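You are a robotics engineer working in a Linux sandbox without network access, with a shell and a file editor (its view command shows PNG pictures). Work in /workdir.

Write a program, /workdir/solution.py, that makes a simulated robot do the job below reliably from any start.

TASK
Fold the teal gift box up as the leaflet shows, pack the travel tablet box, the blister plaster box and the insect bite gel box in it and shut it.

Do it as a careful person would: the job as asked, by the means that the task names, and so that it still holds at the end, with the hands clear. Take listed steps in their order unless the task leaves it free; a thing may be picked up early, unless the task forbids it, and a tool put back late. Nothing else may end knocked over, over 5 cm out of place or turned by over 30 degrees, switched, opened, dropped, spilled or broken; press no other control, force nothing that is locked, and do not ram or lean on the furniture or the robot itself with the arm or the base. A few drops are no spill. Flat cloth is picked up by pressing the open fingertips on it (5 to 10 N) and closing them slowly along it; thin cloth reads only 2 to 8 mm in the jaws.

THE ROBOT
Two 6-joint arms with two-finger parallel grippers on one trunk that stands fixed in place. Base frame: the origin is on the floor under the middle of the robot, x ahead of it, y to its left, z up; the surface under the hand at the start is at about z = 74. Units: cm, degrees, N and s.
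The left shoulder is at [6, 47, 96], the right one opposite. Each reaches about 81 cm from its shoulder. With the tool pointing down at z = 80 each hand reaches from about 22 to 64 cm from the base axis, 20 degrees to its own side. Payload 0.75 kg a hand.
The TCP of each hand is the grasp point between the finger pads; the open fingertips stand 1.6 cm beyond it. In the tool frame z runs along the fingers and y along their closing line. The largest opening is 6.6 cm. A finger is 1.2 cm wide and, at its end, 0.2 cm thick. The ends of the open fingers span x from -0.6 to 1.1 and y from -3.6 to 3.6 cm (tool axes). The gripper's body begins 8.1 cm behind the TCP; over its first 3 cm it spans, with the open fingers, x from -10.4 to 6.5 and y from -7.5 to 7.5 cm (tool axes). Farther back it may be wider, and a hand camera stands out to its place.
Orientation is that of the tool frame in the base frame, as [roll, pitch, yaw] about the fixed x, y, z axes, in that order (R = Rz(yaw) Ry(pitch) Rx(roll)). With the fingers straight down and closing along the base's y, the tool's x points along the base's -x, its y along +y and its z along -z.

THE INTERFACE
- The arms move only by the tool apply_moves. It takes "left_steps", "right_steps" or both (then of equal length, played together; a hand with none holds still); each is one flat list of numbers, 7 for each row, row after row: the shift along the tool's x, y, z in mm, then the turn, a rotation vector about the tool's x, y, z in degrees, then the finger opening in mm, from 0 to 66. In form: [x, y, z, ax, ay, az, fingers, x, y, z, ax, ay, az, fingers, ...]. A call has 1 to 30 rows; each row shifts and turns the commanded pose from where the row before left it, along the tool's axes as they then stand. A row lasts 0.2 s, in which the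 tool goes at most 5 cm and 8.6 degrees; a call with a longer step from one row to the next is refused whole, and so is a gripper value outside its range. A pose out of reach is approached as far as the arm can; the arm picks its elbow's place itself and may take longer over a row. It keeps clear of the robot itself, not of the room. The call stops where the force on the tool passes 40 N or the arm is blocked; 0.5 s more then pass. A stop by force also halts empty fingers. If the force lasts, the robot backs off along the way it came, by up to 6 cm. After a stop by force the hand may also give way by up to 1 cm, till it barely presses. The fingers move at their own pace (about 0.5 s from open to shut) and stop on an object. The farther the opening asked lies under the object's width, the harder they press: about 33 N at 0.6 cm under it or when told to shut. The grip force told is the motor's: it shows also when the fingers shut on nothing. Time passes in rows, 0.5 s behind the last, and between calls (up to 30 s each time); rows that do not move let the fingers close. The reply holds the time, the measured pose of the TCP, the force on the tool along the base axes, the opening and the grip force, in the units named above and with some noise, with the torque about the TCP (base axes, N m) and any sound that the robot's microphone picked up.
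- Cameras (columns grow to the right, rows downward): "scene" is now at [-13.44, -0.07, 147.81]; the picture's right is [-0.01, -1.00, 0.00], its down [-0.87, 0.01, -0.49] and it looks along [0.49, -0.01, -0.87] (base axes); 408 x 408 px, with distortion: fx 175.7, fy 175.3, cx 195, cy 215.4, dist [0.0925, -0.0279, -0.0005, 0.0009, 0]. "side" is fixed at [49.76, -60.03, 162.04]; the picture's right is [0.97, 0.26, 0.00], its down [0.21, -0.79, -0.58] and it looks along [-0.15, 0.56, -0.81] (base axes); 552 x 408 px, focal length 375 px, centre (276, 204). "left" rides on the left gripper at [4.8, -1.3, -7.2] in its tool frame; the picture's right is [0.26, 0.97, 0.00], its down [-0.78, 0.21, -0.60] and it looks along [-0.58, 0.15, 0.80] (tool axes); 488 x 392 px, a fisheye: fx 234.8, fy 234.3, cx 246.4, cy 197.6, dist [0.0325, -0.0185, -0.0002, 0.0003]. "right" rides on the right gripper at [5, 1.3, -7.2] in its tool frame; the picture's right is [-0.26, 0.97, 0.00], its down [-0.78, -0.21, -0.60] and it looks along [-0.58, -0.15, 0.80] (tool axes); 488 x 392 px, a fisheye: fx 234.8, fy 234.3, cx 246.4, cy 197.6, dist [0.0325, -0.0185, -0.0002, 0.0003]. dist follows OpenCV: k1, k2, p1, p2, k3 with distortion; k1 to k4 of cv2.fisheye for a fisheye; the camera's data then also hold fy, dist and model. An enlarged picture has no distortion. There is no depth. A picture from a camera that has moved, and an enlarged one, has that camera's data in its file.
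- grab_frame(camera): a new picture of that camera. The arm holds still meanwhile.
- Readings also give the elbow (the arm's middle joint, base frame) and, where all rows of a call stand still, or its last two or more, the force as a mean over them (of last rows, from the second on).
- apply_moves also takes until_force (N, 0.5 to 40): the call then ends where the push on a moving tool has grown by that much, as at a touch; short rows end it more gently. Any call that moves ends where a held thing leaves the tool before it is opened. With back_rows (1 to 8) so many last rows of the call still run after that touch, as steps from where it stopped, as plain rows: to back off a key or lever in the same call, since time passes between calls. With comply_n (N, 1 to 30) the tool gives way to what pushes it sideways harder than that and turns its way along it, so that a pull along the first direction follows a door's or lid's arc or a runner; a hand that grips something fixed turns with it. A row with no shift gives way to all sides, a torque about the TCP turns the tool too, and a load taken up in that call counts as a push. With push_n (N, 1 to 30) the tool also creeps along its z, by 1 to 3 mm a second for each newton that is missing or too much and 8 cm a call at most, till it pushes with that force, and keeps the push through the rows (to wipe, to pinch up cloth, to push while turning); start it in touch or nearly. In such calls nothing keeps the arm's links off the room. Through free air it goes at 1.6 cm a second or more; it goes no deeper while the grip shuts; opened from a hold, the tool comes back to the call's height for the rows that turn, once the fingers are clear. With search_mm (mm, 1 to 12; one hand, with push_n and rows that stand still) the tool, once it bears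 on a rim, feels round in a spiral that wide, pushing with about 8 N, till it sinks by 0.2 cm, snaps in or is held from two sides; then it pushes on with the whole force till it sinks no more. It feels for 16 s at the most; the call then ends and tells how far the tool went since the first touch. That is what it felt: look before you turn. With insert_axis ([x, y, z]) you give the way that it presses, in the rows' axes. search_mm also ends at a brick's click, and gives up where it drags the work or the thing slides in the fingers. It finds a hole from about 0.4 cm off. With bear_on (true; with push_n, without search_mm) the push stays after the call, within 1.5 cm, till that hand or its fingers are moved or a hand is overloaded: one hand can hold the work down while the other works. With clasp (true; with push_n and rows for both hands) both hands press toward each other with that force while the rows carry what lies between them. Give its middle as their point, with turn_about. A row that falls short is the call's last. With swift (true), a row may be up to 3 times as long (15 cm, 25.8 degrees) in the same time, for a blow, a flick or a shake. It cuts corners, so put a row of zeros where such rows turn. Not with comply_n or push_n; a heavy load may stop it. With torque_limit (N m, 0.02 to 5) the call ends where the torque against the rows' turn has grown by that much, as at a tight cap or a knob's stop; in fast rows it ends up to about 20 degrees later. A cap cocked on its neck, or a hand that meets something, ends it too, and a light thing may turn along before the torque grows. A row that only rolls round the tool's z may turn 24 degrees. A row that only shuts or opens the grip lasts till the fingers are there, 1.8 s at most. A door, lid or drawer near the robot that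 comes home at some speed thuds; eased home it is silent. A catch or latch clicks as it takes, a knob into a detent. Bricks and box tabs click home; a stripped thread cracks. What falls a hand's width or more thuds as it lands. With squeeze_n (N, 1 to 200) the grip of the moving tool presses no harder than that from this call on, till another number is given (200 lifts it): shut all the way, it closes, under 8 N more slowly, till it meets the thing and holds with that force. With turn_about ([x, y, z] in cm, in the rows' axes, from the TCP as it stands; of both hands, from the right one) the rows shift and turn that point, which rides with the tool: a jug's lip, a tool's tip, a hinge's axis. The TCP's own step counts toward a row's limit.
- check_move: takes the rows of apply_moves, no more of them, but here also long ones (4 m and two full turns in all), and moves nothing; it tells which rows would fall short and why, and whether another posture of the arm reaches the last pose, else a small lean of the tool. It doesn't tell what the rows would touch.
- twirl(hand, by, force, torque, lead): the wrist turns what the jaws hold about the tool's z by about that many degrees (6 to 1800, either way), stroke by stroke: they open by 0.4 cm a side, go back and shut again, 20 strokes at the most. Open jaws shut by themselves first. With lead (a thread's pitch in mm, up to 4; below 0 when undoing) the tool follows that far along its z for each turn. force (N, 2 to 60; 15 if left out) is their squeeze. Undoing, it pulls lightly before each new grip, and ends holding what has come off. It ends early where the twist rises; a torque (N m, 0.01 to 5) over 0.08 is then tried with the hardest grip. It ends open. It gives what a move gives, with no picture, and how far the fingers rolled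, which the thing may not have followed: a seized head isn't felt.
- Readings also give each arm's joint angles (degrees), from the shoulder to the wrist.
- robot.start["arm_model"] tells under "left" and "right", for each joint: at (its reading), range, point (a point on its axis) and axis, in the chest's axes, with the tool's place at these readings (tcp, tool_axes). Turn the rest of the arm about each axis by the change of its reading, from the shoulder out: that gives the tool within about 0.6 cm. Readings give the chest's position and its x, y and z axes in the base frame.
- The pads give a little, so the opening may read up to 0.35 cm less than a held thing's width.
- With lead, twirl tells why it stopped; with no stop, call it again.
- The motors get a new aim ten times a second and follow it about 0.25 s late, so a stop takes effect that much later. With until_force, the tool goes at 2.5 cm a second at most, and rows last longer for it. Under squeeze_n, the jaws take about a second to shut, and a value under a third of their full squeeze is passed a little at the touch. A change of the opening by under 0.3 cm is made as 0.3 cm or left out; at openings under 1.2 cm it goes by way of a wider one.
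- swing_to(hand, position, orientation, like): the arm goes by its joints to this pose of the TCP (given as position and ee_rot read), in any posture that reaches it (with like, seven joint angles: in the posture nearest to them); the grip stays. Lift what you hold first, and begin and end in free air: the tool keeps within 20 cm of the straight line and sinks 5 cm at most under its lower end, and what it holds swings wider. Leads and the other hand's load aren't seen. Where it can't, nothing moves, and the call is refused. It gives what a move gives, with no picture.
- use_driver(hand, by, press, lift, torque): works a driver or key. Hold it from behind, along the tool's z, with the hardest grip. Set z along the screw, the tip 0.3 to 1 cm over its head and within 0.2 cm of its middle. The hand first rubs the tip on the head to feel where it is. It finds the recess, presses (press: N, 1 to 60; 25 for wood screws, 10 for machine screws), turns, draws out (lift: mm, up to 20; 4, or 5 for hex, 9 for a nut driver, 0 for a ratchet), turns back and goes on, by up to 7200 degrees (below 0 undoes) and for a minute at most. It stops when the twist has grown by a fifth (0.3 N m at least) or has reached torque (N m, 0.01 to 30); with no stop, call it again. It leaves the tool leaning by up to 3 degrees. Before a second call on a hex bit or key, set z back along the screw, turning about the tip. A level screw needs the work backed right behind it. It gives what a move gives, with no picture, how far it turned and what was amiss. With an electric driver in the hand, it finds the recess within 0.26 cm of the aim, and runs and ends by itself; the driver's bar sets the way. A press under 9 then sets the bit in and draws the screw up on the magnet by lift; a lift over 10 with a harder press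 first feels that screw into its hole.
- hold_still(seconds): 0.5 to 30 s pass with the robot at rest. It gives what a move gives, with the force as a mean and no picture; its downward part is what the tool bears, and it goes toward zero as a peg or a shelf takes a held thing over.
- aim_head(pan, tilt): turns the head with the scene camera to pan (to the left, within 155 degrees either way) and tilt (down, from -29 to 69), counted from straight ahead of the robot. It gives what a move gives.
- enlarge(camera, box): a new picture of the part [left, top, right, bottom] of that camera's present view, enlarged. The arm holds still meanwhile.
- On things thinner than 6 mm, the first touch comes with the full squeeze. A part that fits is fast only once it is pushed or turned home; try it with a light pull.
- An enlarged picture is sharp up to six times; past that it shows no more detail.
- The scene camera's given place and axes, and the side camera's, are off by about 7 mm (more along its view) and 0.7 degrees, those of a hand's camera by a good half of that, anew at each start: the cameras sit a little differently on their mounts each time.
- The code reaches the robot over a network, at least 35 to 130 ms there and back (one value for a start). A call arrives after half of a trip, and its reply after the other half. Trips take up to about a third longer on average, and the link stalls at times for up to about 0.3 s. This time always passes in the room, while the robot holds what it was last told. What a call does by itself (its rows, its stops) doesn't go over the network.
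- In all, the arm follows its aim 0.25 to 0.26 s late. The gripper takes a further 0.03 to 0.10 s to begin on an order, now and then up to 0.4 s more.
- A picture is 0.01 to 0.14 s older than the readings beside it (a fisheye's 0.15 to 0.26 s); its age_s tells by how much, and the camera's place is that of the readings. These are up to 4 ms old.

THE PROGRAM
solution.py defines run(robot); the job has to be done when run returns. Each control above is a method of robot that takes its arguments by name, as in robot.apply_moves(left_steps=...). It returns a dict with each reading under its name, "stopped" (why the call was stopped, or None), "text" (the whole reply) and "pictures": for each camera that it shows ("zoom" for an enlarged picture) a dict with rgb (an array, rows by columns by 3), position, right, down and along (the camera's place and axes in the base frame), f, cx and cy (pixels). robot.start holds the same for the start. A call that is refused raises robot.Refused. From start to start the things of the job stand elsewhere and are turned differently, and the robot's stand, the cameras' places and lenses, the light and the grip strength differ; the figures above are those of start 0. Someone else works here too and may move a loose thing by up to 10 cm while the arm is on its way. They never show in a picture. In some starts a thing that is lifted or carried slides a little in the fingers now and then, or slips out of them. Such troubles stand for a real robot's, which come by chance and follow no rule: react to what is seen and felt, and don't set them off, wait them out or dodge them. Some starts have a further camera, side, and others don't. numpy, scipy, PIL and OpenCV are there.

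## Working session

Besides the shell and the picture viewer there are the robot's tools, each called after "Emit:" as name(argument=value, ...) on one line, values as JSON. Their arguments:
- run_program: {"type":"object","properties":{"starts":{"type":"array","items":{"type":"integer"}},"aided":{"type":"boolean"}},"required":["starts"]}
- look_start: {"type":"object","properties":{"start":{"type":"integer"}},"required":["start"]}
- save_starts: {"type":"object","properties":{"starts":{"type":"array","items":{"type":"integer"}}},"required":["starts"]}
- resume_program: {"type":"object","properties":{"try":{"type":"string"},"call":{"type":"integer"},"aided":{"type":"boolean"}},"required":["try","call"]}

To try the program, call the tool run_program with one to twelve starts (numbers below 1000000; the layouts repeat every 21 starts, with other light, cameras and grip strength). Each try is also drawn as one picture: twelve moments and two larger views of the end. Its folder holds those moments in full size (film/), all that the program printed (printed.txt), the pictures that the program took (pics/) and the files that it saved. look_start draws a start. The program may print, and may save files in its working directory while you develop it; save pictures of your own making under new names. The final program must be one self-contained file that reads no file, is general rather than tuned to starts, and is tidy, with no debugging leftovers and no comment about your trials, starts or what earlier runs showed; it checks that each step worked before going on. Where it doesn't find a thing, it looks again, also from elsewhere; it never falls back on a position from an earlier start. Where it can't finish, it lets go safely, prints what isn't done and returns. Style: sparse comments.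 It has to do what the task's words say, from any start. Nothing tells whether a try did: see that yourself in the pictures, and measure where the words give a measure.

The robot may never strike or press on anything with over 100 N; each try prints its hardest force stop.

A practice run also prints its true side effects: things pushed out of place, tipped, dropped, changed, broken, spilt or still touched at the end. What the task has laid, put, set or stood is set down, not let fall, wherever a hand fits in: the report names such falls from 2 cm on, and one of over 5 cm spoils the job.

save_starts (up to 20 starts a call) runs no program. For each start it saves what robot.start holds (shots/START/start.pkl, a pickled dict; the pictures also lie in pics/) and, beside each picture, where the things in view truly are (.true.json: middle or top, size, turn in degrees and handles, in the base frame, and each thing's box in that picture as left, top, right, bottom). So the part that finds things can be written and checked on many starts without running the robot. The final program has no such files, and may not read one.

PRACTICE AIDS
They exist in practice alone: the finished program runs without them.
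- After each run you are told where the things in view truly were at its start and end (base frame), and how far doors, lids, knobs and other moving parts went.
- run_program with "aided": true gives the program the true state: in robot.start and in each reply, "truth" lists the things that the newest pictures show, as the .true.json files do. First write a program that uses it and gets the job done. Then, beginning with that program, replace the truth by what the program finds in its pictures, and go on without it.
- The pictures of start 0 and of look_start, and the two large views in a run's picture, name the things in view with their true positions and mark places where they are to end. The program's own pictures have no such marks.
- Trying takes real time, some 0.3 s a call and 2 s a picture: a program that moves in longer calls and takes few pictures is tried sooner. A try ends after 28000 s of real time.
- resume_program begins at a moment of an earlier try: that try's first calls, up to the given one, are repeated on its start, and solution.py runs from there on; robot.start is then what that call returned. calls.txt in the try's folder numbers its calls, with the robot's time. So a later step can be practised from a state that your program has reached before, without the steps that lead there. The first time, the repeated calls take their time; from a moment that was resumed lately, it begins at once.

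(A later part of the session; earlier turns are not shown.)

Emit:
run_program(starts=[0], aided=true)

```text
start 0: the program ran to its end; ended at 2 s after 10 calls; force stops 0; side effects: none; picture: runs/003_start0/film.png
truly, at the start (base frame, cm): teal gift box middle [38.7, 1.0, 74.1], turned 152.0 degrees; travel tablet box middle [56.6, 23.7, 74.9], turned -24.0 degrees; teal gift box inside top [38.7, 0.9, 74.3], turned 152.0 degrees; blister plaster box middle [52.3, 39.0, 74.8], turned 78.0 degrees; insect bite gel box middle [39.5, -39.9, 75.0], turned -15.0 degrees; teal gift box back wall middle [34.1, -7.9, 74.1], turned to -0.0 degrees (shut 90.0, open 0.0); teal gift box lid middle [29.6, -16.3, 74.1], turned to -0.0 degrees (shut 90.0, open 0.0); teal gift box left back ear middle [43.9, -13.0, 74.1], turned to 0.0 degrees (shut 90.0, open 0.0); teal gift box right front ear middle [33.7, 15.2, 74.1], turned to -0.0 degrees (shut 90.0, open 0.0); teal gift box right back ear middle [24.3, -2.7, 74.1], turned to 0.0 degrees (shut 90.0, open 0.0); teal gift box left lid wing middle [38.3, -21.3, 74.1], turned to 0.0 degrees (shut 90.0, open 0.0); teal gift box right lid wing middle [20.6, -11.9, 74.1], turned to 0.0 degrees (shut 90.0, open 0.0); teal gift box left side middle [48.5, -4.1, 74.1], turned to 0.0 degrees (shut 90.0, open 0.0); teal gift box inner wall middle [46.0, 14.8, 74.1], turned to -0.0 degrees (shut 90.0, open 0.0); teal gift box right side middle [28.9, 6.2, 74.1], turned to 0.0 degrees (shut 90.0, open 0.0); teal gift box wall top middle [44.7, 12.4, 74.1], turned to -0.0 degrees (shut 90.0, open 0.0)
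truly, at the end (base frame, cm): teal gift box middle [38.7, 1.0, 74.1], turned 152.0 degrees; travel tablet box middle [56.6, 23.7, 74.9], turned -24.0 degrees; teal gift box inside top [38.7, 0.9, 74.3], turned 152.0 degrees; blister plaster box middle [52.3, 39.0, 74.8], turned 78.0 degrees; insect bite gel box middle [39.5, -39.9, 75.0], turned -15.0 degrees; teal gift box lid flap middle [25.4, -24.4, 74.1], turned to 0.0 degrees (shut 90.0, open 0.0); teal gift box left lid wing middle [38.3, -21.3, 74.1], turned to 0.0 degrees (shut 90.0, open 0.0); teal gift box lid middle [29.6, -16.3, 74.1], turned to -0.0 degrees (shut 90.0, open 0.0); teal gift box right lid wing middle [20.6, -11.9, 74.1], turned to 0.0 degrees (shut 90.0, open 0.0); teal gift box back wall middle [34.1, -7.9, 74.1], turned to -0.0 degrees (shut 90.0, open 0.0); teal gift box left back ear middle [43.9, -13.0, 74.1], turned to 0.0 degrees (shut 90.0, open 0.0); teal gift box right front ear middle [33.7, 15.2, 74.1], turned to -0.0 degrees (shut 90.0, open 0.0); teal gift box right back ear middle [24.3, -2.7, 74.1], turned to 0.0 degrees (shut 90.0, open 0.0); teal gift box inner wall middle [46.0, 14.8, 74.1], turned to -0.0 degrees (shut 90.0, open 0.0); teal gift box wall top middle [44.7, 12.4, 74.1], turned to -0.0 degrees (shut 90.0, open 0.0); teal gift box front wall middle [43.4, 9.9, 74.1], turned to -0.0 degrees (shut 90.0, open 0.0)
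truly, parts that move: teal gift box back wall turns from 90 (shut) to 0 (open) degrees: -0 at the start, -0 to -0 on the way, -0 at the end; teal gift box lid turns from 90 (shut) to 0 (open) degrees: -0 at the start, -0 to -0 on the way, -0 at the end; teal gift box left back ear turns from 90 (shut) to 0 (open) degrees: 0 at the start, 0 to 0 on the way, 0 at the end; teal gift box right front ear turns from 90 (shut) to 0 (open) degrees: -0 at the start, -0 to -0 on the way, -0 at the end; teal gift box right back ear turns from 90 (shut) to 0 (open) degrees: 0 at the start, 0 to 0 on the way, 0 at the end; teal gift box left lid wing turns from 90 (shut) to 0 (open) degrees: 0 at the start, 0 to 0 on the way, 0 at the end; teal gift box right lid wing turns from 90 (shut) to 0 (open) degrees: 0 at the start, 0 to 0 on the way, 0 at the end; teal gift box left side turns from 90 (shut) to 0 (open) degrees: 0 at the start, 0 to 0 on the way, 0 at the end
4.1]], 'moves': 'turns', 'axis': [-0.89, 0.47, 0.0], 'pivot': [25.5, -0.3, 74.1], 'now': 0.0, 'shut_open': [90.0, 0.0]}, {'name': 'teal gift box left lid wing', 'centre': [38.3, -21.3, 74.1], 'handles': [[39.0, -22.9, 74.1]], 'moves': 'turns', 'axis': [-0.47, -0.89, 0.0], 'pivot': [36.9, -20.2, 74.1], 'now': 0.0, 'shut_open': [90.0, 0.0]}, {'name': 'teal gift box right lid wing', 'centre': [20.6, -11.9, 74.1], 'handles': [[18.9, -12.3, 74.1]], 'moves': 'turns', 'axis': [0.47, 0.89, 0.0], 'pivot': [22.3, -12.5, 74.1], 'now': 0.0, 'shut_open': [90.0, 0.0]}, {'name': 'teal gift box left side', 'centre': [48.5, -4.1, 74.1], 'moves': 'turns', 'axis': [-0.47, -0.89, 0.0], 'pivot': [46.4, -3.0, 74.1], 'now': 0.0, 'shut_open': [90.0, 0.0]}, {'name': 'teal gift box inner wall', 'centre': [46.0, 14.8, 74.1], 'handles': [[46.7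, 16.1, 74.1]], 'moves': 'turns', 'axis': [0.89, -0.47, 0.0], 'pivot': [44.9, 12.7, 74.1], 'now': -0.0, 'shut_open': [90.0, 0.0]}, {'name': 'teal gift box right side', 'centre': [28.9, 6.2, 74.1], 'moves': 'turns', 'axis': [0.47, 0.89, 0.0], 'pivot': [31.1, 5.1, 74.1], 'now': 0.0, 'shut_open': [90.0, 0.0]}, {'name': 'teal gift box wall top', 'centre': [44.7, 12.4, 74.1], 'moves': 'turns', 'axis': [0.89, -0.47, 0.0], 'pivot': [44.5, 12.1, 74.1], 'now': -0.0, 'shut_open': [90.0, 0.0]}]
t: 1.6
left_position: [30.68, 36.98, 103.11]
left_ee_rot: [179.7, -0.7, 179.8]
left_contact_force: [10.3, -4.2, 4.4]
left_torque: [-0.07, -0.32, 0.05]
left_width: 6.6
left_gripper_force: 0.0
left_joint angles: [22.1, -16.7, 0.0, 113.2, 0.0, 84.3, 21.8]
left_elbow: [3.29, 48.11, 126.4]
right_position: [29.37, -28.43, 101.97]
right_ee_rot: [-179.2, -0.9, -179.9]
right_contact_force: [9.0, 7.9, 4.2]
right_torque: [-0.2, 0.17, -0.01]
right_width: 6.6
right_gripper_force: 0.1
right_joint angles: [38.5, -10.0, 0.0, 108.9, 0.0, 82.4, 38.3]
right_elbow: [6.5, -46.59, 126.59]
left joints allow a turn about the tool's z of: [190.0, -150.0]
right joints allow a turn about the tool's z of: [130.0, -210.0]
chest position: [-0.01, -0.01, 95.99]
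chest axes: [[1.0, 0.0, 0.0], [0.0, 1.0, 0.0], [0.0, 0.0, 1.0]]
head pan, tilt: [-0.6, 60.4]
dict_keys([])
taken
4.14 times; it has an f, cx and cy of its own
{'position': array([-1.3450e+01, -7.0000e-02,  1.4781e+02]), 'right': array([-0.01  , -0.9999,  0.    ]), 'down': array([-0.869 ,  0.0087, -0.4947]), 'along': array([ 0.4946, -0.005 , -0.8691]), 'f': 727.9, 'cx': 264.7, 'cy': 566.5, 'age_s': 0.085} (408, 408, 3)
['Refused', 'start']
```

```bash
cd /workdir; ls runs/003_start0 runs/003_start0/*/; cat runs/003_start0/calls.txt
```

```text
runs/003_start0:
calls.txt
film
film.png
pics
printed.txt
solution.py

runs/003_start0/film/:
00_0s.png
01_0s.png
02_0s.png
03_2s.png
04_2s.png
05_2s.png
06_2s.png
07_2s.png
08_2s.png
09_2s.png
10_2s.png
11_2s.png

runs/003_start0/pics/:
000_left.json
000_left.png
000_right.json
000_right.png
000_scene.json
000_scene.png
000_side.json
000_side.png
002_scene.json
002_scene.png
003_zoom.json
003_zoom.png
004_zoom.json
004_zoom.png
005_zoom.json
005_zoom.png
006_zoom.json
006_zoom.png
007_zoom.json
007_zoom.png
008_zoom.json
008_zoom.png
009_zoom.json
009_zoom.png
010_zoom.json
010_zoom.png
1 1.6 s apply_moves
2 1.6 s grab_frame
3 1.7 s enlarge
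4 1.8 s enlarge
5 1.9 s enlarge
6 2.0 s enlarge
7 2.1 s enlarge
8 2.2 s enlarge
9 2.3 s enlarge
10 2.4 s enlarge
```

View /workdir/runs/003_start0/film.png

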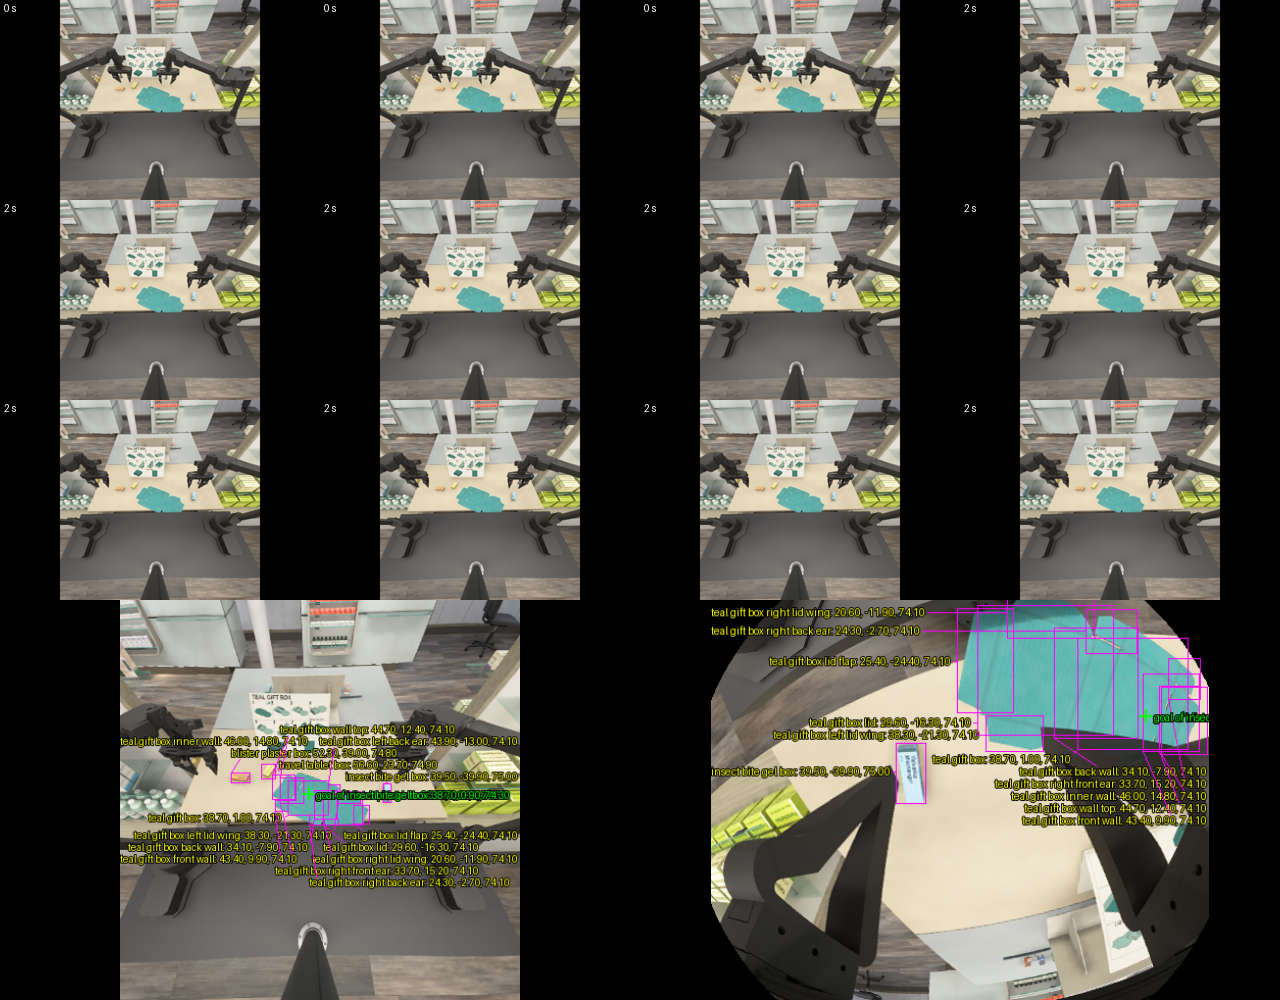

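```bash
cd /workdir; python3 - <<'E'
import cv2, numpy as np
ims=[cv2.imread(f'runs/003_start0/pics/{i:03d}_zoom.png') for i in range(3,11)]
print([i.shape for i in ims])
cv2.imwrite('v/a.png',np.vstack([np.hstack([cv2.resize(i,(700,700),interpolation=cv2.INTER_CUBIC) for i in ims[r*2+1:r*2+3]]) for r in range(2)]))
cv2.imwrite('v/b.png',np.hstack([cv2.resize(i,None,fx=1.7,fy=1.7,interpolation=cv2.INTER_CUBIC) for i in ims[5:7]]))
E
```

```text
[(408, 408, 3), (408, 408, 3), (408, 408, 3), (408, 408, 3), (408, 408, 3), (408, 408, 3), (408, 552, 3), (408, 552, 3)]
```

View /workdir/v/a.png

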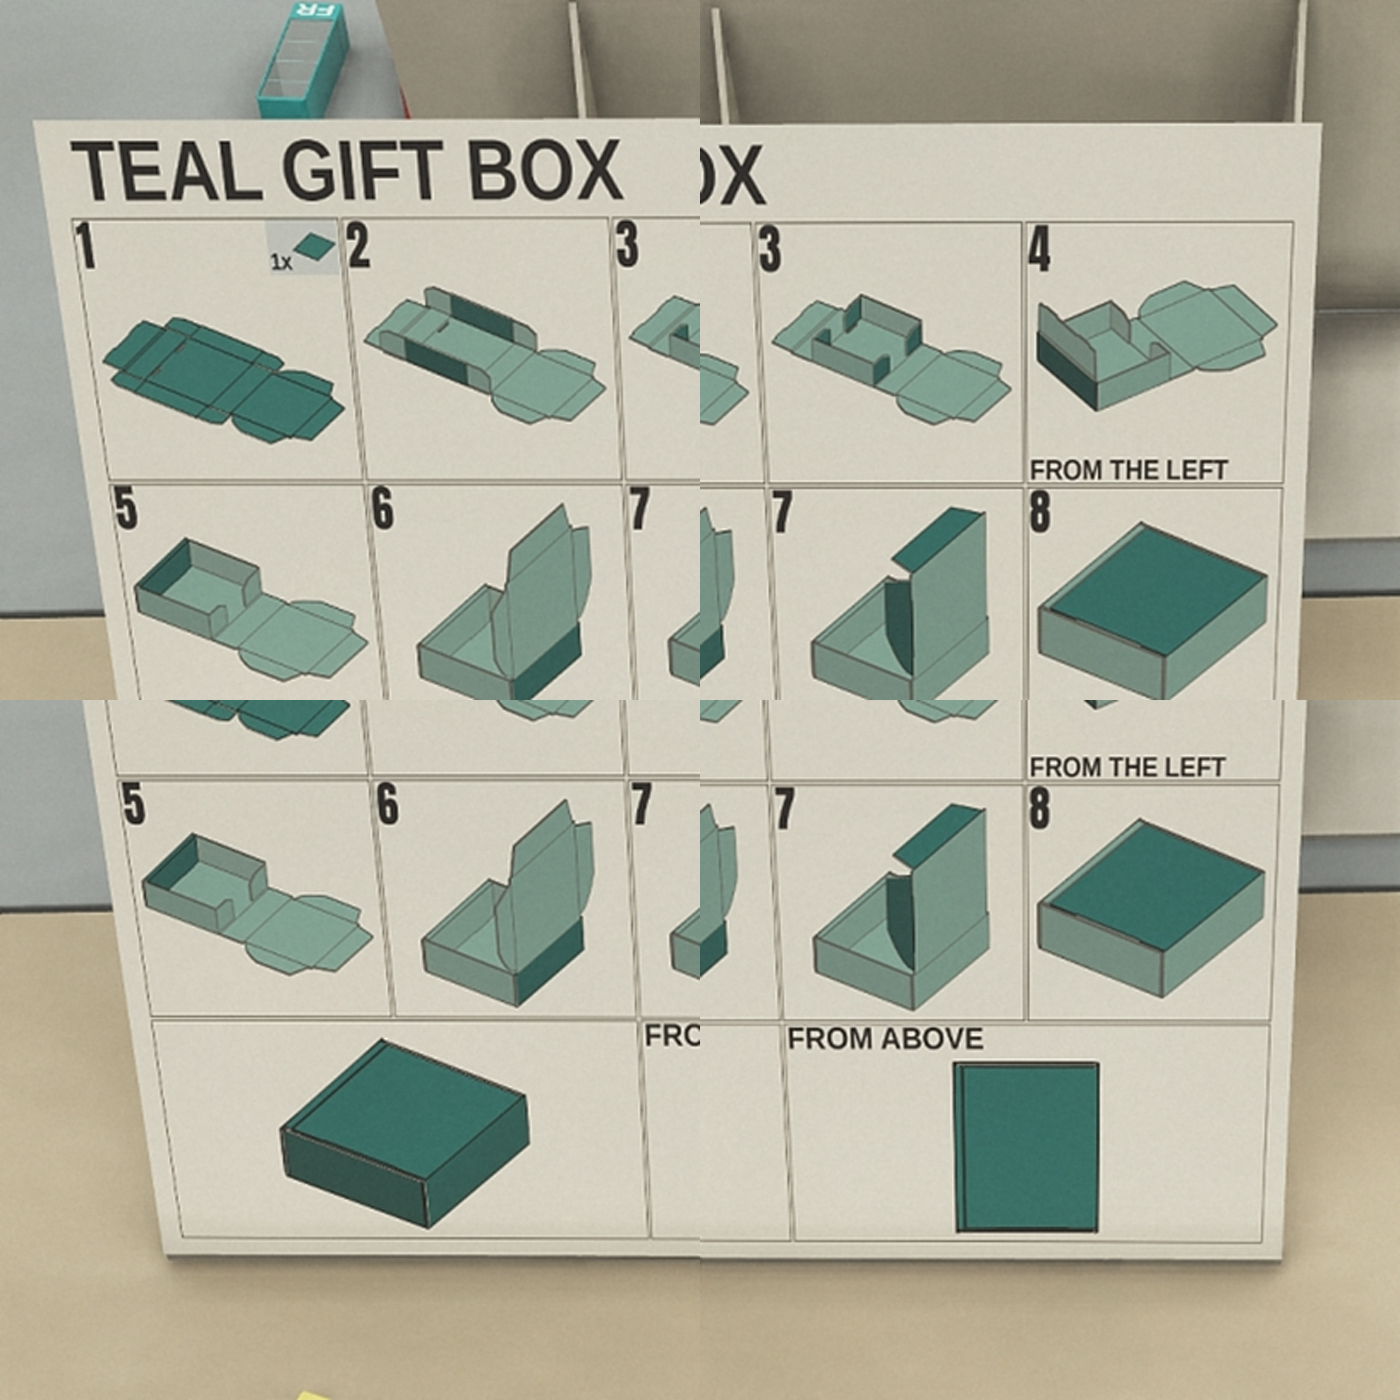

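View /workdir/v/b.png

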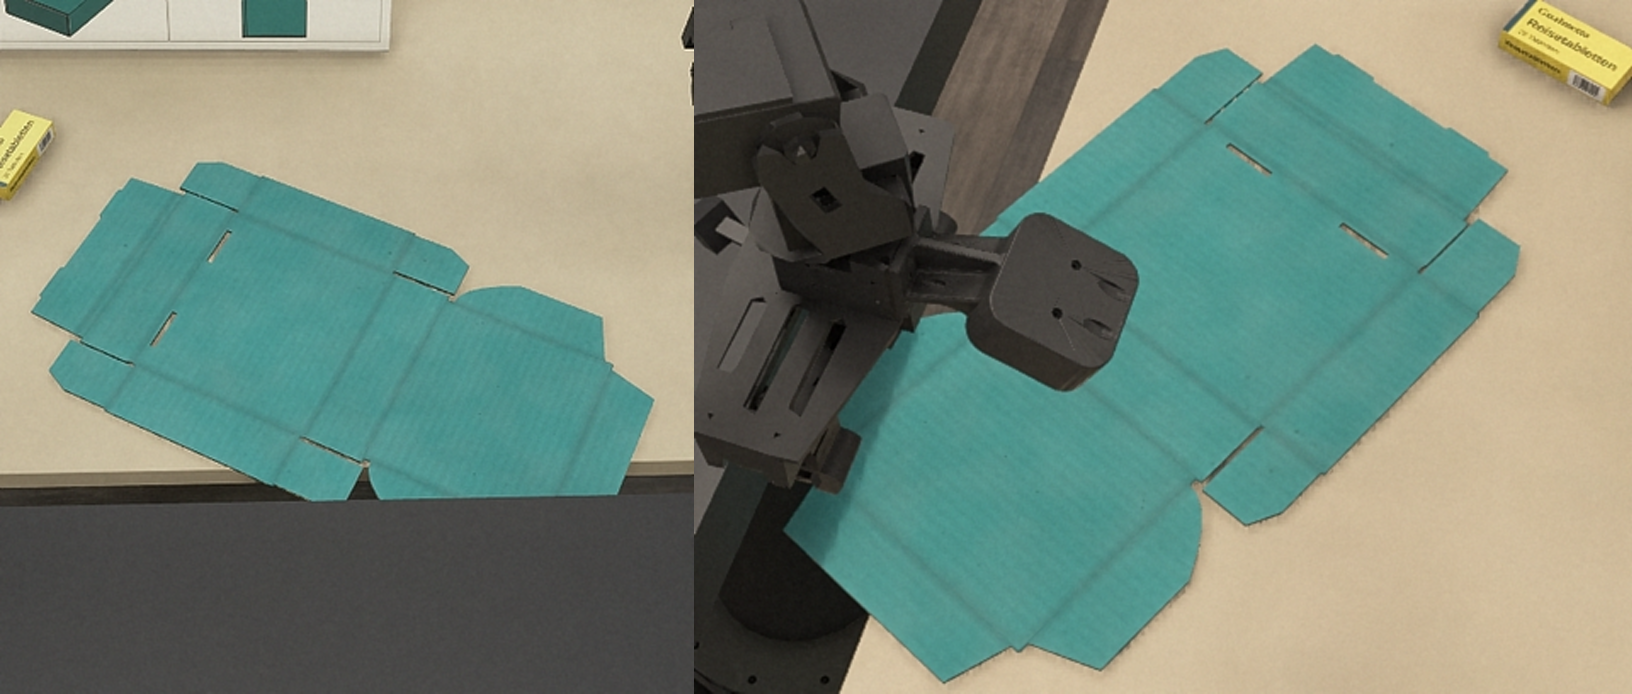

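```bash
cd /workdir; python3 - <<'E'
import pickle, json, numpy as np, glob, collections
D=collections.defaultdict(lambda: collections.defaultdict(list))
for d in sorted(glob.glob('shots/*'),key=lambda s:int(s[6:])):
    T={}
    for f in glob.glob(d+'/pics/*.true.json'):
        for t in json.load(open(f))['things']: T[t['name']]=t
    b=T['teal gift box']; c=np.array(b['centre'])
    a=np.radians(b['yaw'])
    # refine yaw by the long axis
    far=[t for n,t in T.items() if n in('teal gift box lid','teal gift box lid flap','teal gift box back wall')]
    near=[t for n,t in T.items() if n in('teal gift box inner wall','teal gift box wall top','teal gift box front wall')]
    v=np.mean([t['centre'] for t in far],0)-np.mean([t['centre'] for t in near],0)
    a=np.arctan2(v[1],v[0])-np.pi/2
    R=np.array([[np.cos(a),np.sin(a),0],[-np.sin(a),np.cos(a),0],[0,0,1]])
    s=pickle.load(open(d+'/start.pkl','rb'))
    sc=s['pictures']['scene']
    print(d,c,b['yaw'],list(s['pictures']),sc['position'],sc['f'],sc['rgb'].shape,s['pictures']['left']['f'],s['pictures']['left']['rgb'].shape,s['arm_model']['left']['point'][1],s['chest position'])
    for n,t in T.items():
        if 'moves' in t:
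            D[n]['c'].append(R@(np.array(t['centre'])-c)); D[n]['p'].append(R@(np.array(t['pivot'])-c)); D[n]['a'].append(R@np.array(t['axis']))
            if 'handles' in t: D[n]['h'].append(R@(np.array(t['handles'][0])-c))
            D[n]['so'].append(t['shut_open'])
np.set_printoptions(precision=2,suppress=True)
for n,d in D.items():
    print(n[14:].ljust(16),len(d['c']),*[f"{k}={np.mean(v,0)}" for k,v in d.items()])
E
```

```text
shots/0 [38.7  1.  74.1] 152.0 ['scene', 'right', 'left', 'side'] [-1.3440e+01 -7.0000e-02  1.4781e+02] 175.7 (408, 408, 3) 234.8 (392, 488, 3) [6.0, 47.0, 0.0] [-0.01, -0.01, 95.99]
shots/1 [42.4 13.4 74.1] 159.0 ['scene', 'right', 'left', 'side'] [-12.91   1.48 149.19] 184.4 (408, 408, 3) 234.8 (392, 488, 3) [6.0, 47.0, 0.0] [-0.0, 0.01, 96.02]
shots/2 [46.1 -2.9 74.1] -172.0 ['scene', 'right', 'left', 'side'] [-13.02  -0.99 148.98] 167.8 (408, 408, 3) 234.8 (392, 488, 3) [6.0, 47.0, 0.0] [0.0, 0.03, 96.0]
shots/3 [49.6  5.2 74.1] 169.0 ['scene', 'right', 'left', 'side'] [-12.12   0.7  150.15] 170.4 (408, 408, 3) 234.8 (392, 488, 3) [6.0, 47.0, 0.0] [0.01, -0.01, 96.01]
shots/4 [48.9  2.4 74.1] 177.0 ['scene', 'right', 'left', 'side'] [-13.27  -0.76 148.67] 210.8 (408, 408, 3) 234.8 (392, 488, 3) [6.0, 47.0, 0.0] [-0.0, 0.01, 96.01]
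shots/5 [38.8  5.7 74.1] -174.0 ['scene', 'right', 'left', 'side'] [-12.66   0.53 149.3 ] 198.1 (408, 408, 3) 234.8 (392, 488, 3) [6.0, 47.0, 0.0] [0.01, -0.0, 96.0]
shots/6 [38.4  3.2 74.1] 169.0 ['scene', 'right', 'left', 'side'] [-12.74  -0.27 149.24] 192.0 (408, 408, 3) 234.8 (392, 488, 3) [6.0, 47.0, 0.0] [0.01, -0.0, 96.01]
shots/7 [47.1 -2.2 74.1] 172.0 ['scene', 'right', 'left', 'side'] [-12.61  -1.15 149.52] 179.1 (408, 408, 3) 234.8 (392, 488, 3) [6.0, 47.0, 0.0] [-0.0, 0.01, 96.01]
shots/8 [41.1 15.3 74.1] -174.0 ['scene', 'right', 'left', 'side'] [-12.04   1.11 150.36] 188.7 (408, 408, 3) 234.8 (392, 488, 3) [6.0, 47.0, 0.0] [-0.01, 0.01, 95.98]
shots/9 [44.6 -1.8 74.1] 170.0 ['scene', 'right', 'left', 'side'] [-13.23  -0.8  148.7 ] 209.6 (408, 408, 3) 234.8 (392, 488, 3) [6.0, 47.0, 0.0] [0.0, -0.0, 96.0]
shots/10 [ 48.  -17.   74.1] -4.0 ['scene', 'right', 'left', 'side'] [-12.85  -0.63 149.08] 172.0 (408, 408, 3) 234.8 (392, 488, 3) [6.0, 47.0, 0.0] [0.01, -0.01, 96.01]
shots/11 [44.7  2.2 74.1] 150.0 ['scene', 'right', 'left', 'side'] [-13.18   0.31 148.73] 211.2 (408, 408, 3) 234.8 (392, 488, 3) [6.0, 47.0, 0.0] [0.01, -0.0, 96.0]
shots/12 [37.6 12.8 74.1] 167.0 ['scene', 'right', 'left', 'side'] [-13.13   2.12 149.11] 170.4 (408, 408, 3) 234.8 (392, 488, 3) [6.0, 47.0, 0.0] [-0.0, 0.0, 96.0]
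shots/13 [37.7 20.9 74.1] 162.0 ['scene', 'right', 'left', 'side'] [-13.22   1.49 148.84] 177.4 (408, 408, 3) 234.8 (392, 488, 3) [6.0, 47.0, 0.0] [0.0, -0.0, 96.01]
shots/14 [47.8 -6.8 74.1] -168.0 ['scene', 'right', 'left', 'side'] [-13.58  -1.04 148.37] 195.6 (408, 408, 3) 234.8 (392, 488, 3) [6.0, 47.0, 0.0] [0.01, -0.01, 95.99]
shots/15 [ 47.9 -13.2  74.1] -163.0 ['scene', 'right', 'left', 'side'] [-12.12  -1.23 150.26] 202.4 (408, 408, 3) 234.8 (392, 488, 3) [6.0, 47.0, 0.0] [-0.01, -0.0, 96.01]
shots/16 [45.5 -2.2 74.1] -179.0 ['scene', 'right', 'left', 'side'] [-12.39  -0.68 149.74] 165.1 (408, 408, 3) 234.8 (392, 488, 3) [6.0, 47.0, 0.0] [0.01, -0.01, 95.99]
shots/17 [ 48.2 -14.9  74.1] 10.0 ['scene', 'right', 'left', 'side'] [-12.42  -0.15 149.66] 204.6 (408, 408, 3) 234.8 (392, 488, 3) [6.0, 47.0, 0.0] [0.01, -0.0, 95.99]
shots/18 [48.9  2.5 74.1] 162.0 ['scene', 'right', 'left', 'side'] [-12.01  -0.41 150.31] 187.9 (408, 408, 3) 234.8 (392, 488, 3) [6.0, 47.0, 0.0] [-0.01, 0.02, 96.01]
shots/19 [39.5  0.3 74.1] -151.0 ['scene', 'right', 'left', 'side'] [-13.15  -0.74 148.78] 170.2 (408, 408, 3) 234.8 (392, 488, 3) [6.0, 47.0, 0.0] [0.0, -0.01, 96.0]
shots/20 [47.6 -3.1 74.1] 179.0 ['scene', 'right', 'left', 'side'] [-11.57  -0.21 151.12] 170.5 (408, 408, 3) 234.8 (392, 488, 3) [6.0, 47.0, 0.0] [0.0, 0.0, 96.01]
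shots/21 [38.7  1.  74.1] 152.0 ['scene', 'right', 'left', 'side'] [-13.86  -0.33 148.04] 186.7 (408, 408, 3) 234.8 (392, 488, 3) [6.0, 47.0, 0.0] [0.01, 0.0, 96.01]
shots/22 [42.4 13.4 74.1] 159.0 ['scene', 'right', 'left', 'side'] [-12.21   1.52 150.19] 179.3 (408, 408, 3) 234.8 (392, 488, 3) [6.0, 47.0, 0.0] [0.0, -0.01, 96.01]
shots/31 [ 48.  -17.   74.1] -4.0 ['scene', 'right', 'left', 'side'] [-13.43  -2.2  148.81] 166.8 (408, 408, 3) 234.8 (392, 488, 3) [6.0, 47.0, 0.0] [-0.04, -0.0, 96.0]
shots/38 [ 48.2 -14.9  74.1] 10.0 ['scene', 'right', 'left', 'side'] [-11.78  -1.03 150.81] 168.2 (408, 408, 3) 234.8 (392, 488, 3) [6.0, 47.0, 0.0] [0.02, 0.01, 95.99]
back wall        25 c=[nan nan  0.] p=[nan nan  0.] a=[nan nan  0.] so=[90.  0.]
lid              24 c=[nan nan  0.] p=[nan nan  0.] a=[nan nan  0.] so=[90.  0.]
left back ear    16 c=[nan nan  0.] p=[nan nan  0.] a=[nan nan  0.] h=[nan nan  0.] so=[90.  0.]
right front ear  22 c=[nan nan  0.] p=[nan nan  0.] a=[nan nan  0.] h=[nan nan  0.] so=[90.  0.]
right back ear   21 c=[nan nan  0.] p=[nan nan  0.] a=[nan nan  0.] h=[nan nan  0.] so=[90.  0.]
left lid wing    17 c=[nan nan  0.] p=[nan nan  0.] a=[nan nan  0.] h=[nan nan  0.] so=[90.  0.]
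right lid wing   22 c=[nan nan  0.] p=[nan nan  0.] a=[nan nan  0.] h=[nan nan  0.] so=[90.  0.]
left side        12 c=[nan nan  0.] p=[nan nan  0.] a=[nan nan  0.] so=[90.  0.]
inner wall       22 c=[ -0.01 -15.5    0.  ] p=[ -0.01 -13.14   0.  ] a=[-1. -0.  0.] h=[ -0.01 -17.06   0.  ] so=[90.  0.]
right side       21 c=[nan nan  0.] p=[nan nan  0.] a=[nan nan  0.] so=[90.  0.]
wall top         24 c=[  0.   -12.81   0.  ] p=[  0.   -12.45   0.  ] a=[-1. -0.  0.] so=[90.  0.]
lid flap         19 c=[nan nan  0.] p=[nan nan  0.] a=[nan nan  0.] h=[nan nan  0.] so=[90.  0.]
front wall       18 c=[ -0.01 -10.08   0.  ] p=[-0.01 -7.66  0.  ] a=[-1.  0.  0.] so=[90.  0.]
left front ear   12 c=[nan nan  0.] p=[nan nan  0.] a=[nan nan  0.] h=[nan nan  0.] so=[90.  0.]
numpy/_core/fromnumeric.py:3860: RuntimeWarning: Mean of empty slice.
  return _methods._mean(a, axis=axis, dtype=dtype,
numpy/_core/_methods.py:144: RuntimeWarning: invalid value encountered in scalar divide
  ret = ret.dtype.type(ret / rcount)
```

```bash
cd /workdir; python3 - <<'E'
import pickle, json, numpy as np, glob, collections
D=collections.defaultdict(lambda: collections.defaultdict(list))
for d in sorted(glob.glob('shots/*'),key=lambda s:int(s[6:])):
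    T={}
    for f in glob.glob(d+'/pics/*.true.json'):
        for t in json.load(open(f))['things']: T[t['name']]=t
    b=T['teal gift box']; c=np.array(b['centre'])
    far=[t for n,t in T.items() if n in('teal gift box lid','teal gift box lid flap','teal gift box back wall')]
    near=[t for n,t in T.items() if n in('teal gift box inner wall','teal gift box wall top','teal gift box front wall')]+[b]
    v=np.mean([t['centre'] for t in far],0)-np.mean([t['centre'] for t in near],0)
    a=np.arctan2(v[1],v[0])-np.pi/2
    R=np.array([[np.cos(a),np.sin(a),0],[-np.sin(a),np.cos(a),0],[0,0,1]])
    for n,t in T.items():
        if 'moves' in t:
            D[n]['c'].append(R@(np.array(t['centre'])-c)); D[n]['p'].append(R@(np.array(t['pivot'])-c)); D[n]['a'].append(R@np.array(t['axis']))
            if 'handles' in t: D[n]['h'].append(R@(np.array(t['handles'][0])-c))
np.set_printoptions(precision=2,suppress=True)
for n,d in D.items():
    print(n[14:].ljust(16),len(d['c']),*[f"{k}={np.mean(v,0)}" for k,v in d.items()])

# rectify zoom picture
import cv2
def rect(fn,c,yaw,S=30):
    im=cv2.imread(fn+'.png'); j=json.load(open(fn+'.json'))
    a=np.radians(yaw)
    ys,xs=np.meshgrid(np.arange(-21,34,1/S),np.arange(16,-16,-1/S))
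    xs=-xs
    P=np.stack([c[0]+np.cos(a)*xs-np.sin(a)*ys,c[1]+np.sin(a)*xs+np.cos(a)*ys,np.full_like(xs,74.15)],-1)-j['position']
    z=P@j['along']
    return cv2.remap(im,(j['cx']+j['f']*(P@j['right'])/z).astype('f4'),(j['cy']+j['f']*(P@j['down'])/z).astype('f4'),cv2.INTER_CUBIC)
cv2.imwrite('v/a.png',rect('runs/003_start0/pics/008_zoom',(38.7,1.0),152.3))
E
```

```text
back wall        25 c=[-0.   10.08  0.  ] p=[-0.01  7.67  0.  ] a=[ 1. -0.  0.]
lid              24 c=[-0.01 19.63  0.  ] p=[ 0.   12.45  0.  ] a=[ 1. -0.  0.]
left back ear    16 c=[-11.07  10.01   0.  ] p=[-11.13   7.31   0.  ] a=[ 1. -0.  0.] h=[-10.07  12.06   0.  ]
right front ear  22 c=[ 11.04 -10.24   0.  ] p=[11.11 -7.33  0.  ] a=[-1.  0.  0.] h=[ 10.61 -12.53   0.  ]
right back ear   21 c=[11.04 10.03  0.  ] p=[11.12  7.31  0.  ] a=[1. 0. 0.] h=[10.63 12.06  0.  ]
left lid wing    17 c=[-10.04  19.94   0.  ] p=[-8.2  19.64  0.  ] a=[0. 1. 0.] h=[-11.39  21.04   0.  ]
right lid wing   22 c=[10.03 19.93  0.  ] p=[ 8.22 19.63  0.  ] a=[ 0. -1.  0.] h=[11.39 21.02  0.  ]
left side        12 c=[-11.06   0.02   0.  ] p=[-8.66 -0.01  0.  ] a=[0. 1. 0.]
inner wall       22 c=[ -0.01 -15.5    0.  ] p=[ -0.01 -13.14   0.  ] a=[-1. -0.  0.] h=[ -0.01 -17.06   0.  ]
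right side       21 c=[11.06 -0.01  0.  ] p=[ 8.63 -0.    0.  ] a=[ 0. -1.  0.]
wall top         24 c=[  0.   -12.81   0.  ] p=[  0.   -12.45   0.  ] a=[-1.  0.  0.]
lid flap         19 c=[-0.01 28.72  0.  ] p=[ 0.   26.77  0.  ] a=[ 1. -0.  0.] h=[-0.   29.97  0.  ]
front wall       18 c=[ -0.01 -10.08   0.  ] p=[-0.   -7.66  0.  ] a=[-1.  0.  0.]
left front ear   12 c=[-11.05 -10.23   0.  ] p=[-11.12  -7.3    0.  ] a=[-1.  0.  0.] h=[-10.1  -12.51   0.  ]
```

View /workdir/v/a.png

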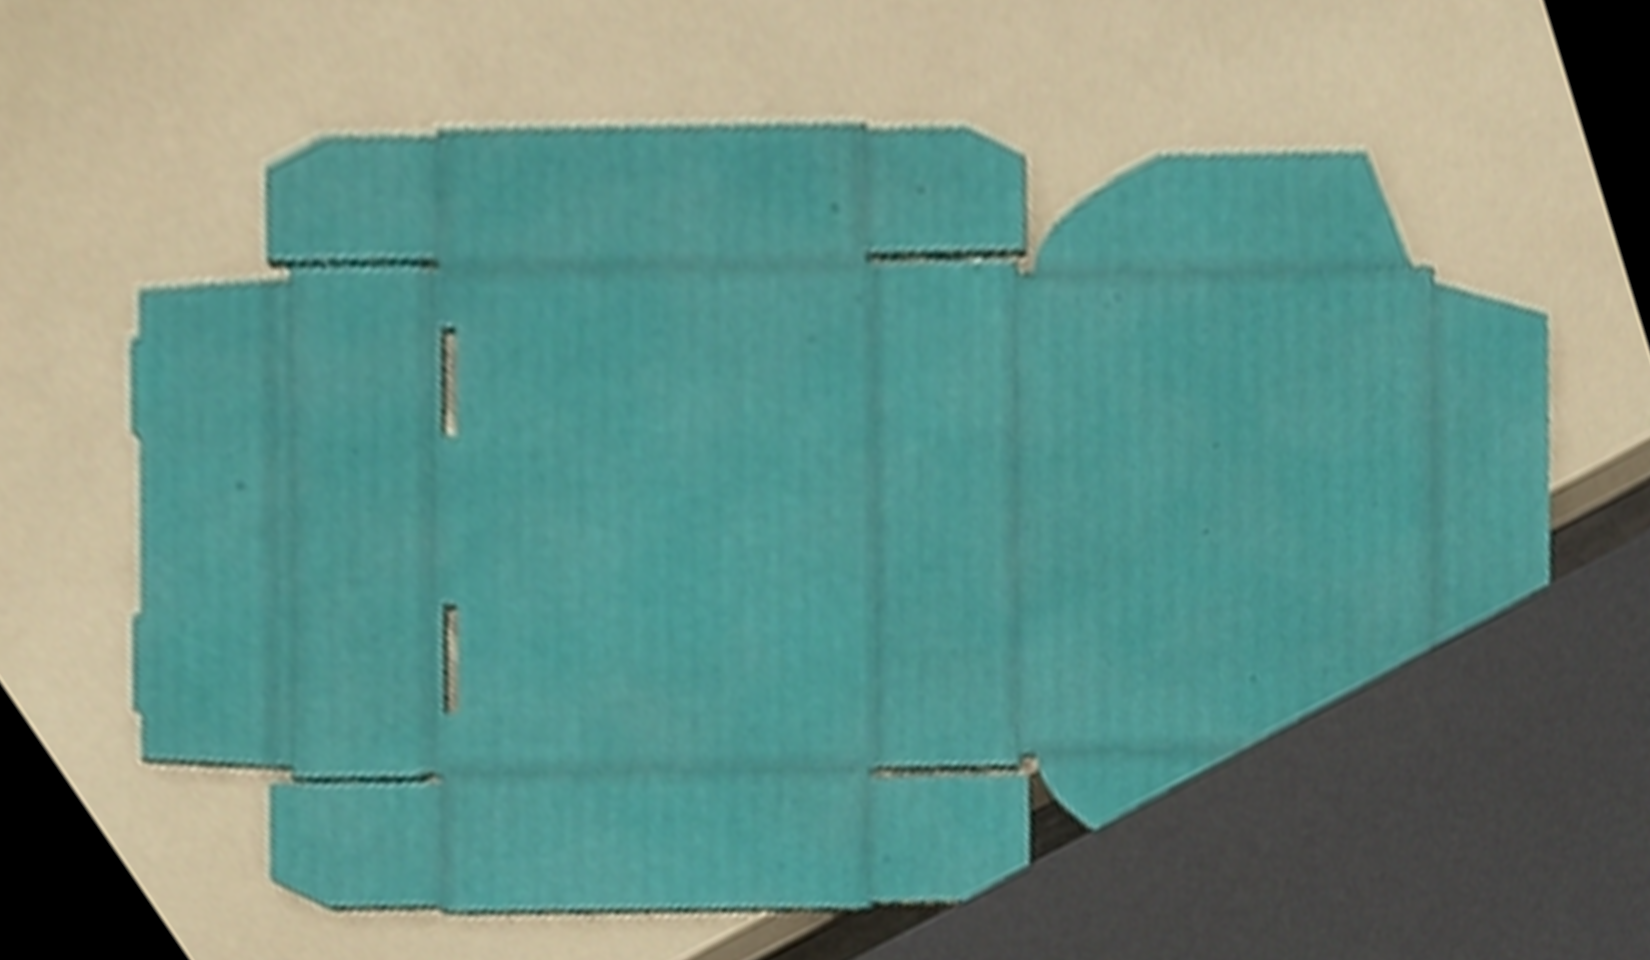

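```bash
cd /workdir; cat > solution.py <<'E'
import numpy as np, os, sys, time
def show(tag,r):
    print(tag,r['t'],r['left_position'],r['left_ee_rot'],r['left_contact_force'],r['left_width'],r['stopped'],len(r.get('truth') or []))
def run(robot):
    print(os.getcwd(), __file__ if '__file__' in globals() else None)
    show('s',robot.start)
    r=robot.apply_moves(left_steps=[-10,0,30,0,0,0,66]*4); show('move',r)
    print(list(r))
    for i in range(3):
        r=robot.apply_moves(left_steps=[0,0,0,0,0,0,66]); show('zero',r)
    for i in range(10):
        r=robot.apply_moves(left_steps=[1,0,0,0,0,0,66]); show('x+1',r)
    for i in range(10):
        r=robot.apply_moves(left_steps=[0,0,-1,0,0,0,66]); show('z-1',r)
    robot.grab_frame(camera='left')
    robot.enlarge(camera='left',box=[140,100,360,260])
    r=robot.apply_moves(left_steps=[0,0,0,0,0,0,20]); show('g',r)
    robot.grab_frame(camera='left')
    robot.enlarge(camera='left',box=[140,100,360,260])
    r=robot.apply_moves(left_steps=[0,0,0,0,0,0,0]); show('g',r)
    robot.grab_frame(camera='left')
    robot.enlarge(camera='left',box=[200,110,300,190])
    r=robot.apply_moves(left_steps=[0,0,10,0,0,0,0]*25,until_force=12); show('touch',r)
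    print(r['text'])
    for i in range(3):
        r=robot.apply_moves(left_steps=[0,0,0,0,0,0,0]); show('zero',r)
    for i in range(8):
        r=robot.apply_moves(left_steps=[0,0,2,0,0,0,0]); show('z+2',r)
    robot.grab_frame(camera='left')
    robot.grab_frame(camera='side')
    robot.enlarge(camera='side',box=[290,130,380,200])
    for i in range(12):
        r=robot.apply_moves(left_steps=[0,0,-2,0,0,0,0]); show('z-2',r)
    print(robot.check_move(left_steps=[0,0,-100,0,0,0,0,0,0,0,0,80,0,0])['text'])
E
```

```text
(no output)
```

Emit:
run_program(starts=[0], aided=true)

```text
start 0: the program ran to its end; ended at 49 s after 60 calls; force stops 0; side effects: none; picture: runs/004_start0/film.png
truly, at the start (base frame, cm): teal gift box middle [38.7, 1.0, 74.1], turned 152.0 degrees; travel tablet box middle [56.6, 23.7, 74.9], turned -24.0 degrees; teal gift box inside top [38.7, 0.9, 74.3], turned 152.0 degrees; blister plaster box middle [52.3, 39.0, 74.8], turned 78.0 degrees; insect bite gel box middle [39.5, -39.9, 75.0], turned -15.0 degrees; teal gift box back wall middle [34.1, -7.9, 74.1], turned to -0.0 degrees (shut 90.0, open 0.0); teal gift box lid middle [29.6, -16.3, 74.1], turned to -0.0 degrees (shut 90.0, open 0.0); teal gift box left back ear middle [43.9, -13.0, 74.1], turned to 0.0 degrees (shut 90.0, open 0.0); teal gift box right front ear middle [33.7, 15.2, 74.1], turned to -0.0 degrees (shut 90.0, open 0.0); teal gift box right back ear middle [24.3, -2.7, 74.1], turned to 0.0 degrees (shut 90.0, open 0.0); teal gift box left lid wing middle [38.3, -21.3, 74.1], turned to 0.0 degrees (shut 90.0, open 0.0); teal gift box right lid wing middle [20.6, -11.9, 74.1], turned to 0.0 degrees (shut 90.0, open 0.0);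 teal gift box left side middle [48.5, -4.1, 74.1], turned to 0.0 degrees (shut 90.0, open 0.0); teal gift box inner wall middle [46.0, 14.8, 74.1], turned to -0.0 degrees (shut 90.0, open 0.0); teal gift box right side middle [28.9, 6.2, 74.1], turned to 0.0 degrees (shut 90.0, open 0.0); teal gift box wall top middle [44.7, 12.4, 74.1], turned to -0.0 degrees (shut 90.0, open 0.0)
truly, at the end (base frame, cm): teal gift box middle [38.7, 1.0, 74.1], turned 152.0 degrees; travel tablet box middle [56.6, 23.7, 74.9], turned -24.0 degrees; teal gift box inside top [38.7, 0.9, 74.3], turned 152.0 degrees; blister plaster box middle [52.3, 39.0, 74.8], turned 78.0 degrees; insect bite gel box middle [39.5, -39.9, 75.0], turned -15.0 degrees; teal gift box right front ear middle [33.7, 15.2, 74.1], turned to -0.0 degrees (shut 90.0, open 0.0); teal gift box inner wall middle [46.0, 14.8, 74.1], turned to -0.0 degrees (shut 90.0, open 0.0); teal gift box wall top middle [44.7, 12.4, 74.1], turned to -0.0 degrees (shut 90.0, open 0.0); teal gift box front wall middle [43.4, 9.9, 74.1], turned to -0.0 degrees (shut 90.0, open 0.0); teal gift box right side middle [28.9, 6.2, 74.1], turned to 0.0 degrees (shut 90.0, open 0.0); teal gift box left front ear middle [53.3, 4.9, 74.1], turned to -0.0 degrees (shut 90.0, open 0.0); teal gift box back wall middle [34.1, -7.9, 74.1], turned to -0.0 degrees (shut 90.0, open 0.0); teal gift box left side middle [48.5, -4.1, 74.1], turned to 0.0 degrees (shut 90.0, open 0.0); teal gift box right back ear middle [24.3, -2.7, 74.1], turned to 0.0 degrees (shut 90.0, open 0.0); teal gift box lid middle [29.6, -16.3, 74.1], turned to -0.0 degrees (shut 90.0, open 0.0); teal gift box left back ear middle [43.9, -13.0, 74.1], turned to 0.0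 degrees (shut 90.0, open 0.0)
truly, parts that move: teal gift box back wall turns from 90 (shut) to 0 (open) degrees: -0 at the start, -0 to -0 on the way, -0 at the end; teal gift box lid turns from 90 (shut) to 0 (open) degrees: -0 at the start, -0 to -0 on the way, -0 at the end; teal gift box left back ear turns from 90 (shut) to 0 (open) degrees: 0 at the start, 0 to 0 on the way, 0 at the end; teal gift box right front ear turns from 90 (shut) to 0 (open) degrees: -0 at the start, -0 to -0 on the way, -0 at the end; teal gift box right back ear turns from 90 (shut) to 0 (open) degrees: 0 at the start, 0 to 0 on the way, 0 at the end; teal gift box left lid wing turns from 90 (shut) to 0 (open) degrees: 0 at the start, 0 to 0 on the way, 0 at the end; teal gift box right lid wing turns from 90 (shut) to 0 (open) degrees: 0 at the start, 0 to 0 on the way, 0 at the end; teal gift box left side turns from 90 (shut) to 0 (open) degrees: 0 at the start, 0 to 0 on the way, 0 at the end
joints allow a turn about the tool's z of: [210.0, -130.0]
chest position: [-0.02, -0.02, 95.99]
chest axes: [[1.0, 0.0, 0.0001], [0.0, 1.0, 0.0001], [-0.0001, -0.0001, 1.0]]
head pan, tilt: [-0.6, 60.4]
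stopped in row 19 (left hand): the force on the tool changed by as much as was asked; the commanded pose now lies on the row's line, as far along as the tool got
zero 30.9 [38.54, 22.3, 75.51] [179.9, 0.1, -179.8] [0.0, 0.5, 3.1] 0.0 None 16
zero 31.7 [38.54, 22.3, 75.51] [179.9, 0.1, -179.8] [1.7, 0.1, 2.8] 0.0 None 16
zero 32.5 [38.54, 22.3, 75.51] [179.9, 0.1, -179.8] [-0.7, 0.1, 2.0] 0.0 None 16
z+2 33.3 [38.54, 22.3, 75.52] [179.9, 0.1, -179.8] [0.5, -1.0, 4.6] 0.0 None 16
z+2 34.1 [38.54, 22.3, 75.52] [179.9, 0.1, -179.8] [-1.4, 0.4, 7.3] 0.0 None 16
z+2 34.9 [38.56, 22.29, 75.52] [179.9, 0.2, -179.9] [-2.4, 3.0, 12.1] 0.0 None 16
z+2 35.9 [38.59, 22.27, 75.52] [-180.0, 0.3, -179.9] [-5.9, 4.2, 12.9] 0.0 None 16
z+2 36.6 [38.6, 22.26, 75.52] [-180.0, 0.3, -179.9] [-7.4, 6.6, 16.8] 0.0 None 16
z+2 37.4 [38.61, 22.26, 75.52] [-180.0, 0.3, -179.9] [-8.9, 7.4, 21.5] 0.0 None 16
z+2 38.2 [38.62, 22.26, 75.52] [-180.0, 0.3, -179.9] [-10.4, 8.8, 25.9] 0.0 None 16
z+2 39.1 [38.62, 22.26, 75.52] [180.0, 0.4, -179.9] [-12.5, 9.7, 30.2] 0.0 None 16
z-2 40.1 [38.62, 22.26, 75.52] [180.0, 0.4, -179.9] [-13.1, 9.8, 28.8] 0.0 None 16
z-2 40.9 [38.62, 22.26, 75.51] [180.0, 0.4, -179.9] [-12.1, 9.5, 26.4] 0.0 None 16
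z-2 41.7 [38.62, 22.26, 75.51] [-180.0, 0.3, -179.9] [-10.8, 7.5, 22.4] 0.0 None 16
z-2 42.6 [38.61, 22.26, 75.52] [-180.0, 0.3, -179.9] [-4.3, 5.0, 17.2] 0.0 None 16
z-2 43.4 [38.6, 22.26, 75.52] [-180.0, 0.3, -179.9] [-3.8, 4.1, 13.6] 0.0 None 16
z-2 44.1 [38.6, 22.26, 75.52] [-180.0, 0.3, -179.9] [-4.5, 5.0, 9.1] 0.0 None 16
z-2 44.9 [38.59, 22.26, 75.52] [179.9, 0.3, -179.9] [-3.6, 3.3, 5.3] 0.0 None 16
z-2 45.7 [38.58, 22.26, 75.53] [179.9, 0.3, -179.9] [-3.1, 1.1, 2.4] 0.0 None 16
z-2 46.5 [38.48, 22.33, 75.51] [179.7, 0.0, -179.9] [-1.6, 1.7, -2.9] 0.0 None 16
z-2 47.3 [38.4, 22.41, 75.52] [179.5, -0.3, -179.9] [-0.8, 0.1, -3.7] 0.0 None 16
z-2 48.1 [38.32, 22.46, 75.52] [179.4, -0.5, -179.9] [1.4, 0.3, -5.2] 0.0 None 16
z-2 48.9 [38.24, 22.5, 75.54] [179.2, -0.7, -179.9] [2.1, -1.2, -6.7] 0.0 None 16
left hand would fall short: row 2 (row 2: joint 5 at its end (1 is at the shoulder); short by 0.1 cm and 15.0 degrees; no clear posture reaches the last pose from here; it does with the tool turned by [-2.0, -10.0, 11.0] degrees about the base axes)
```

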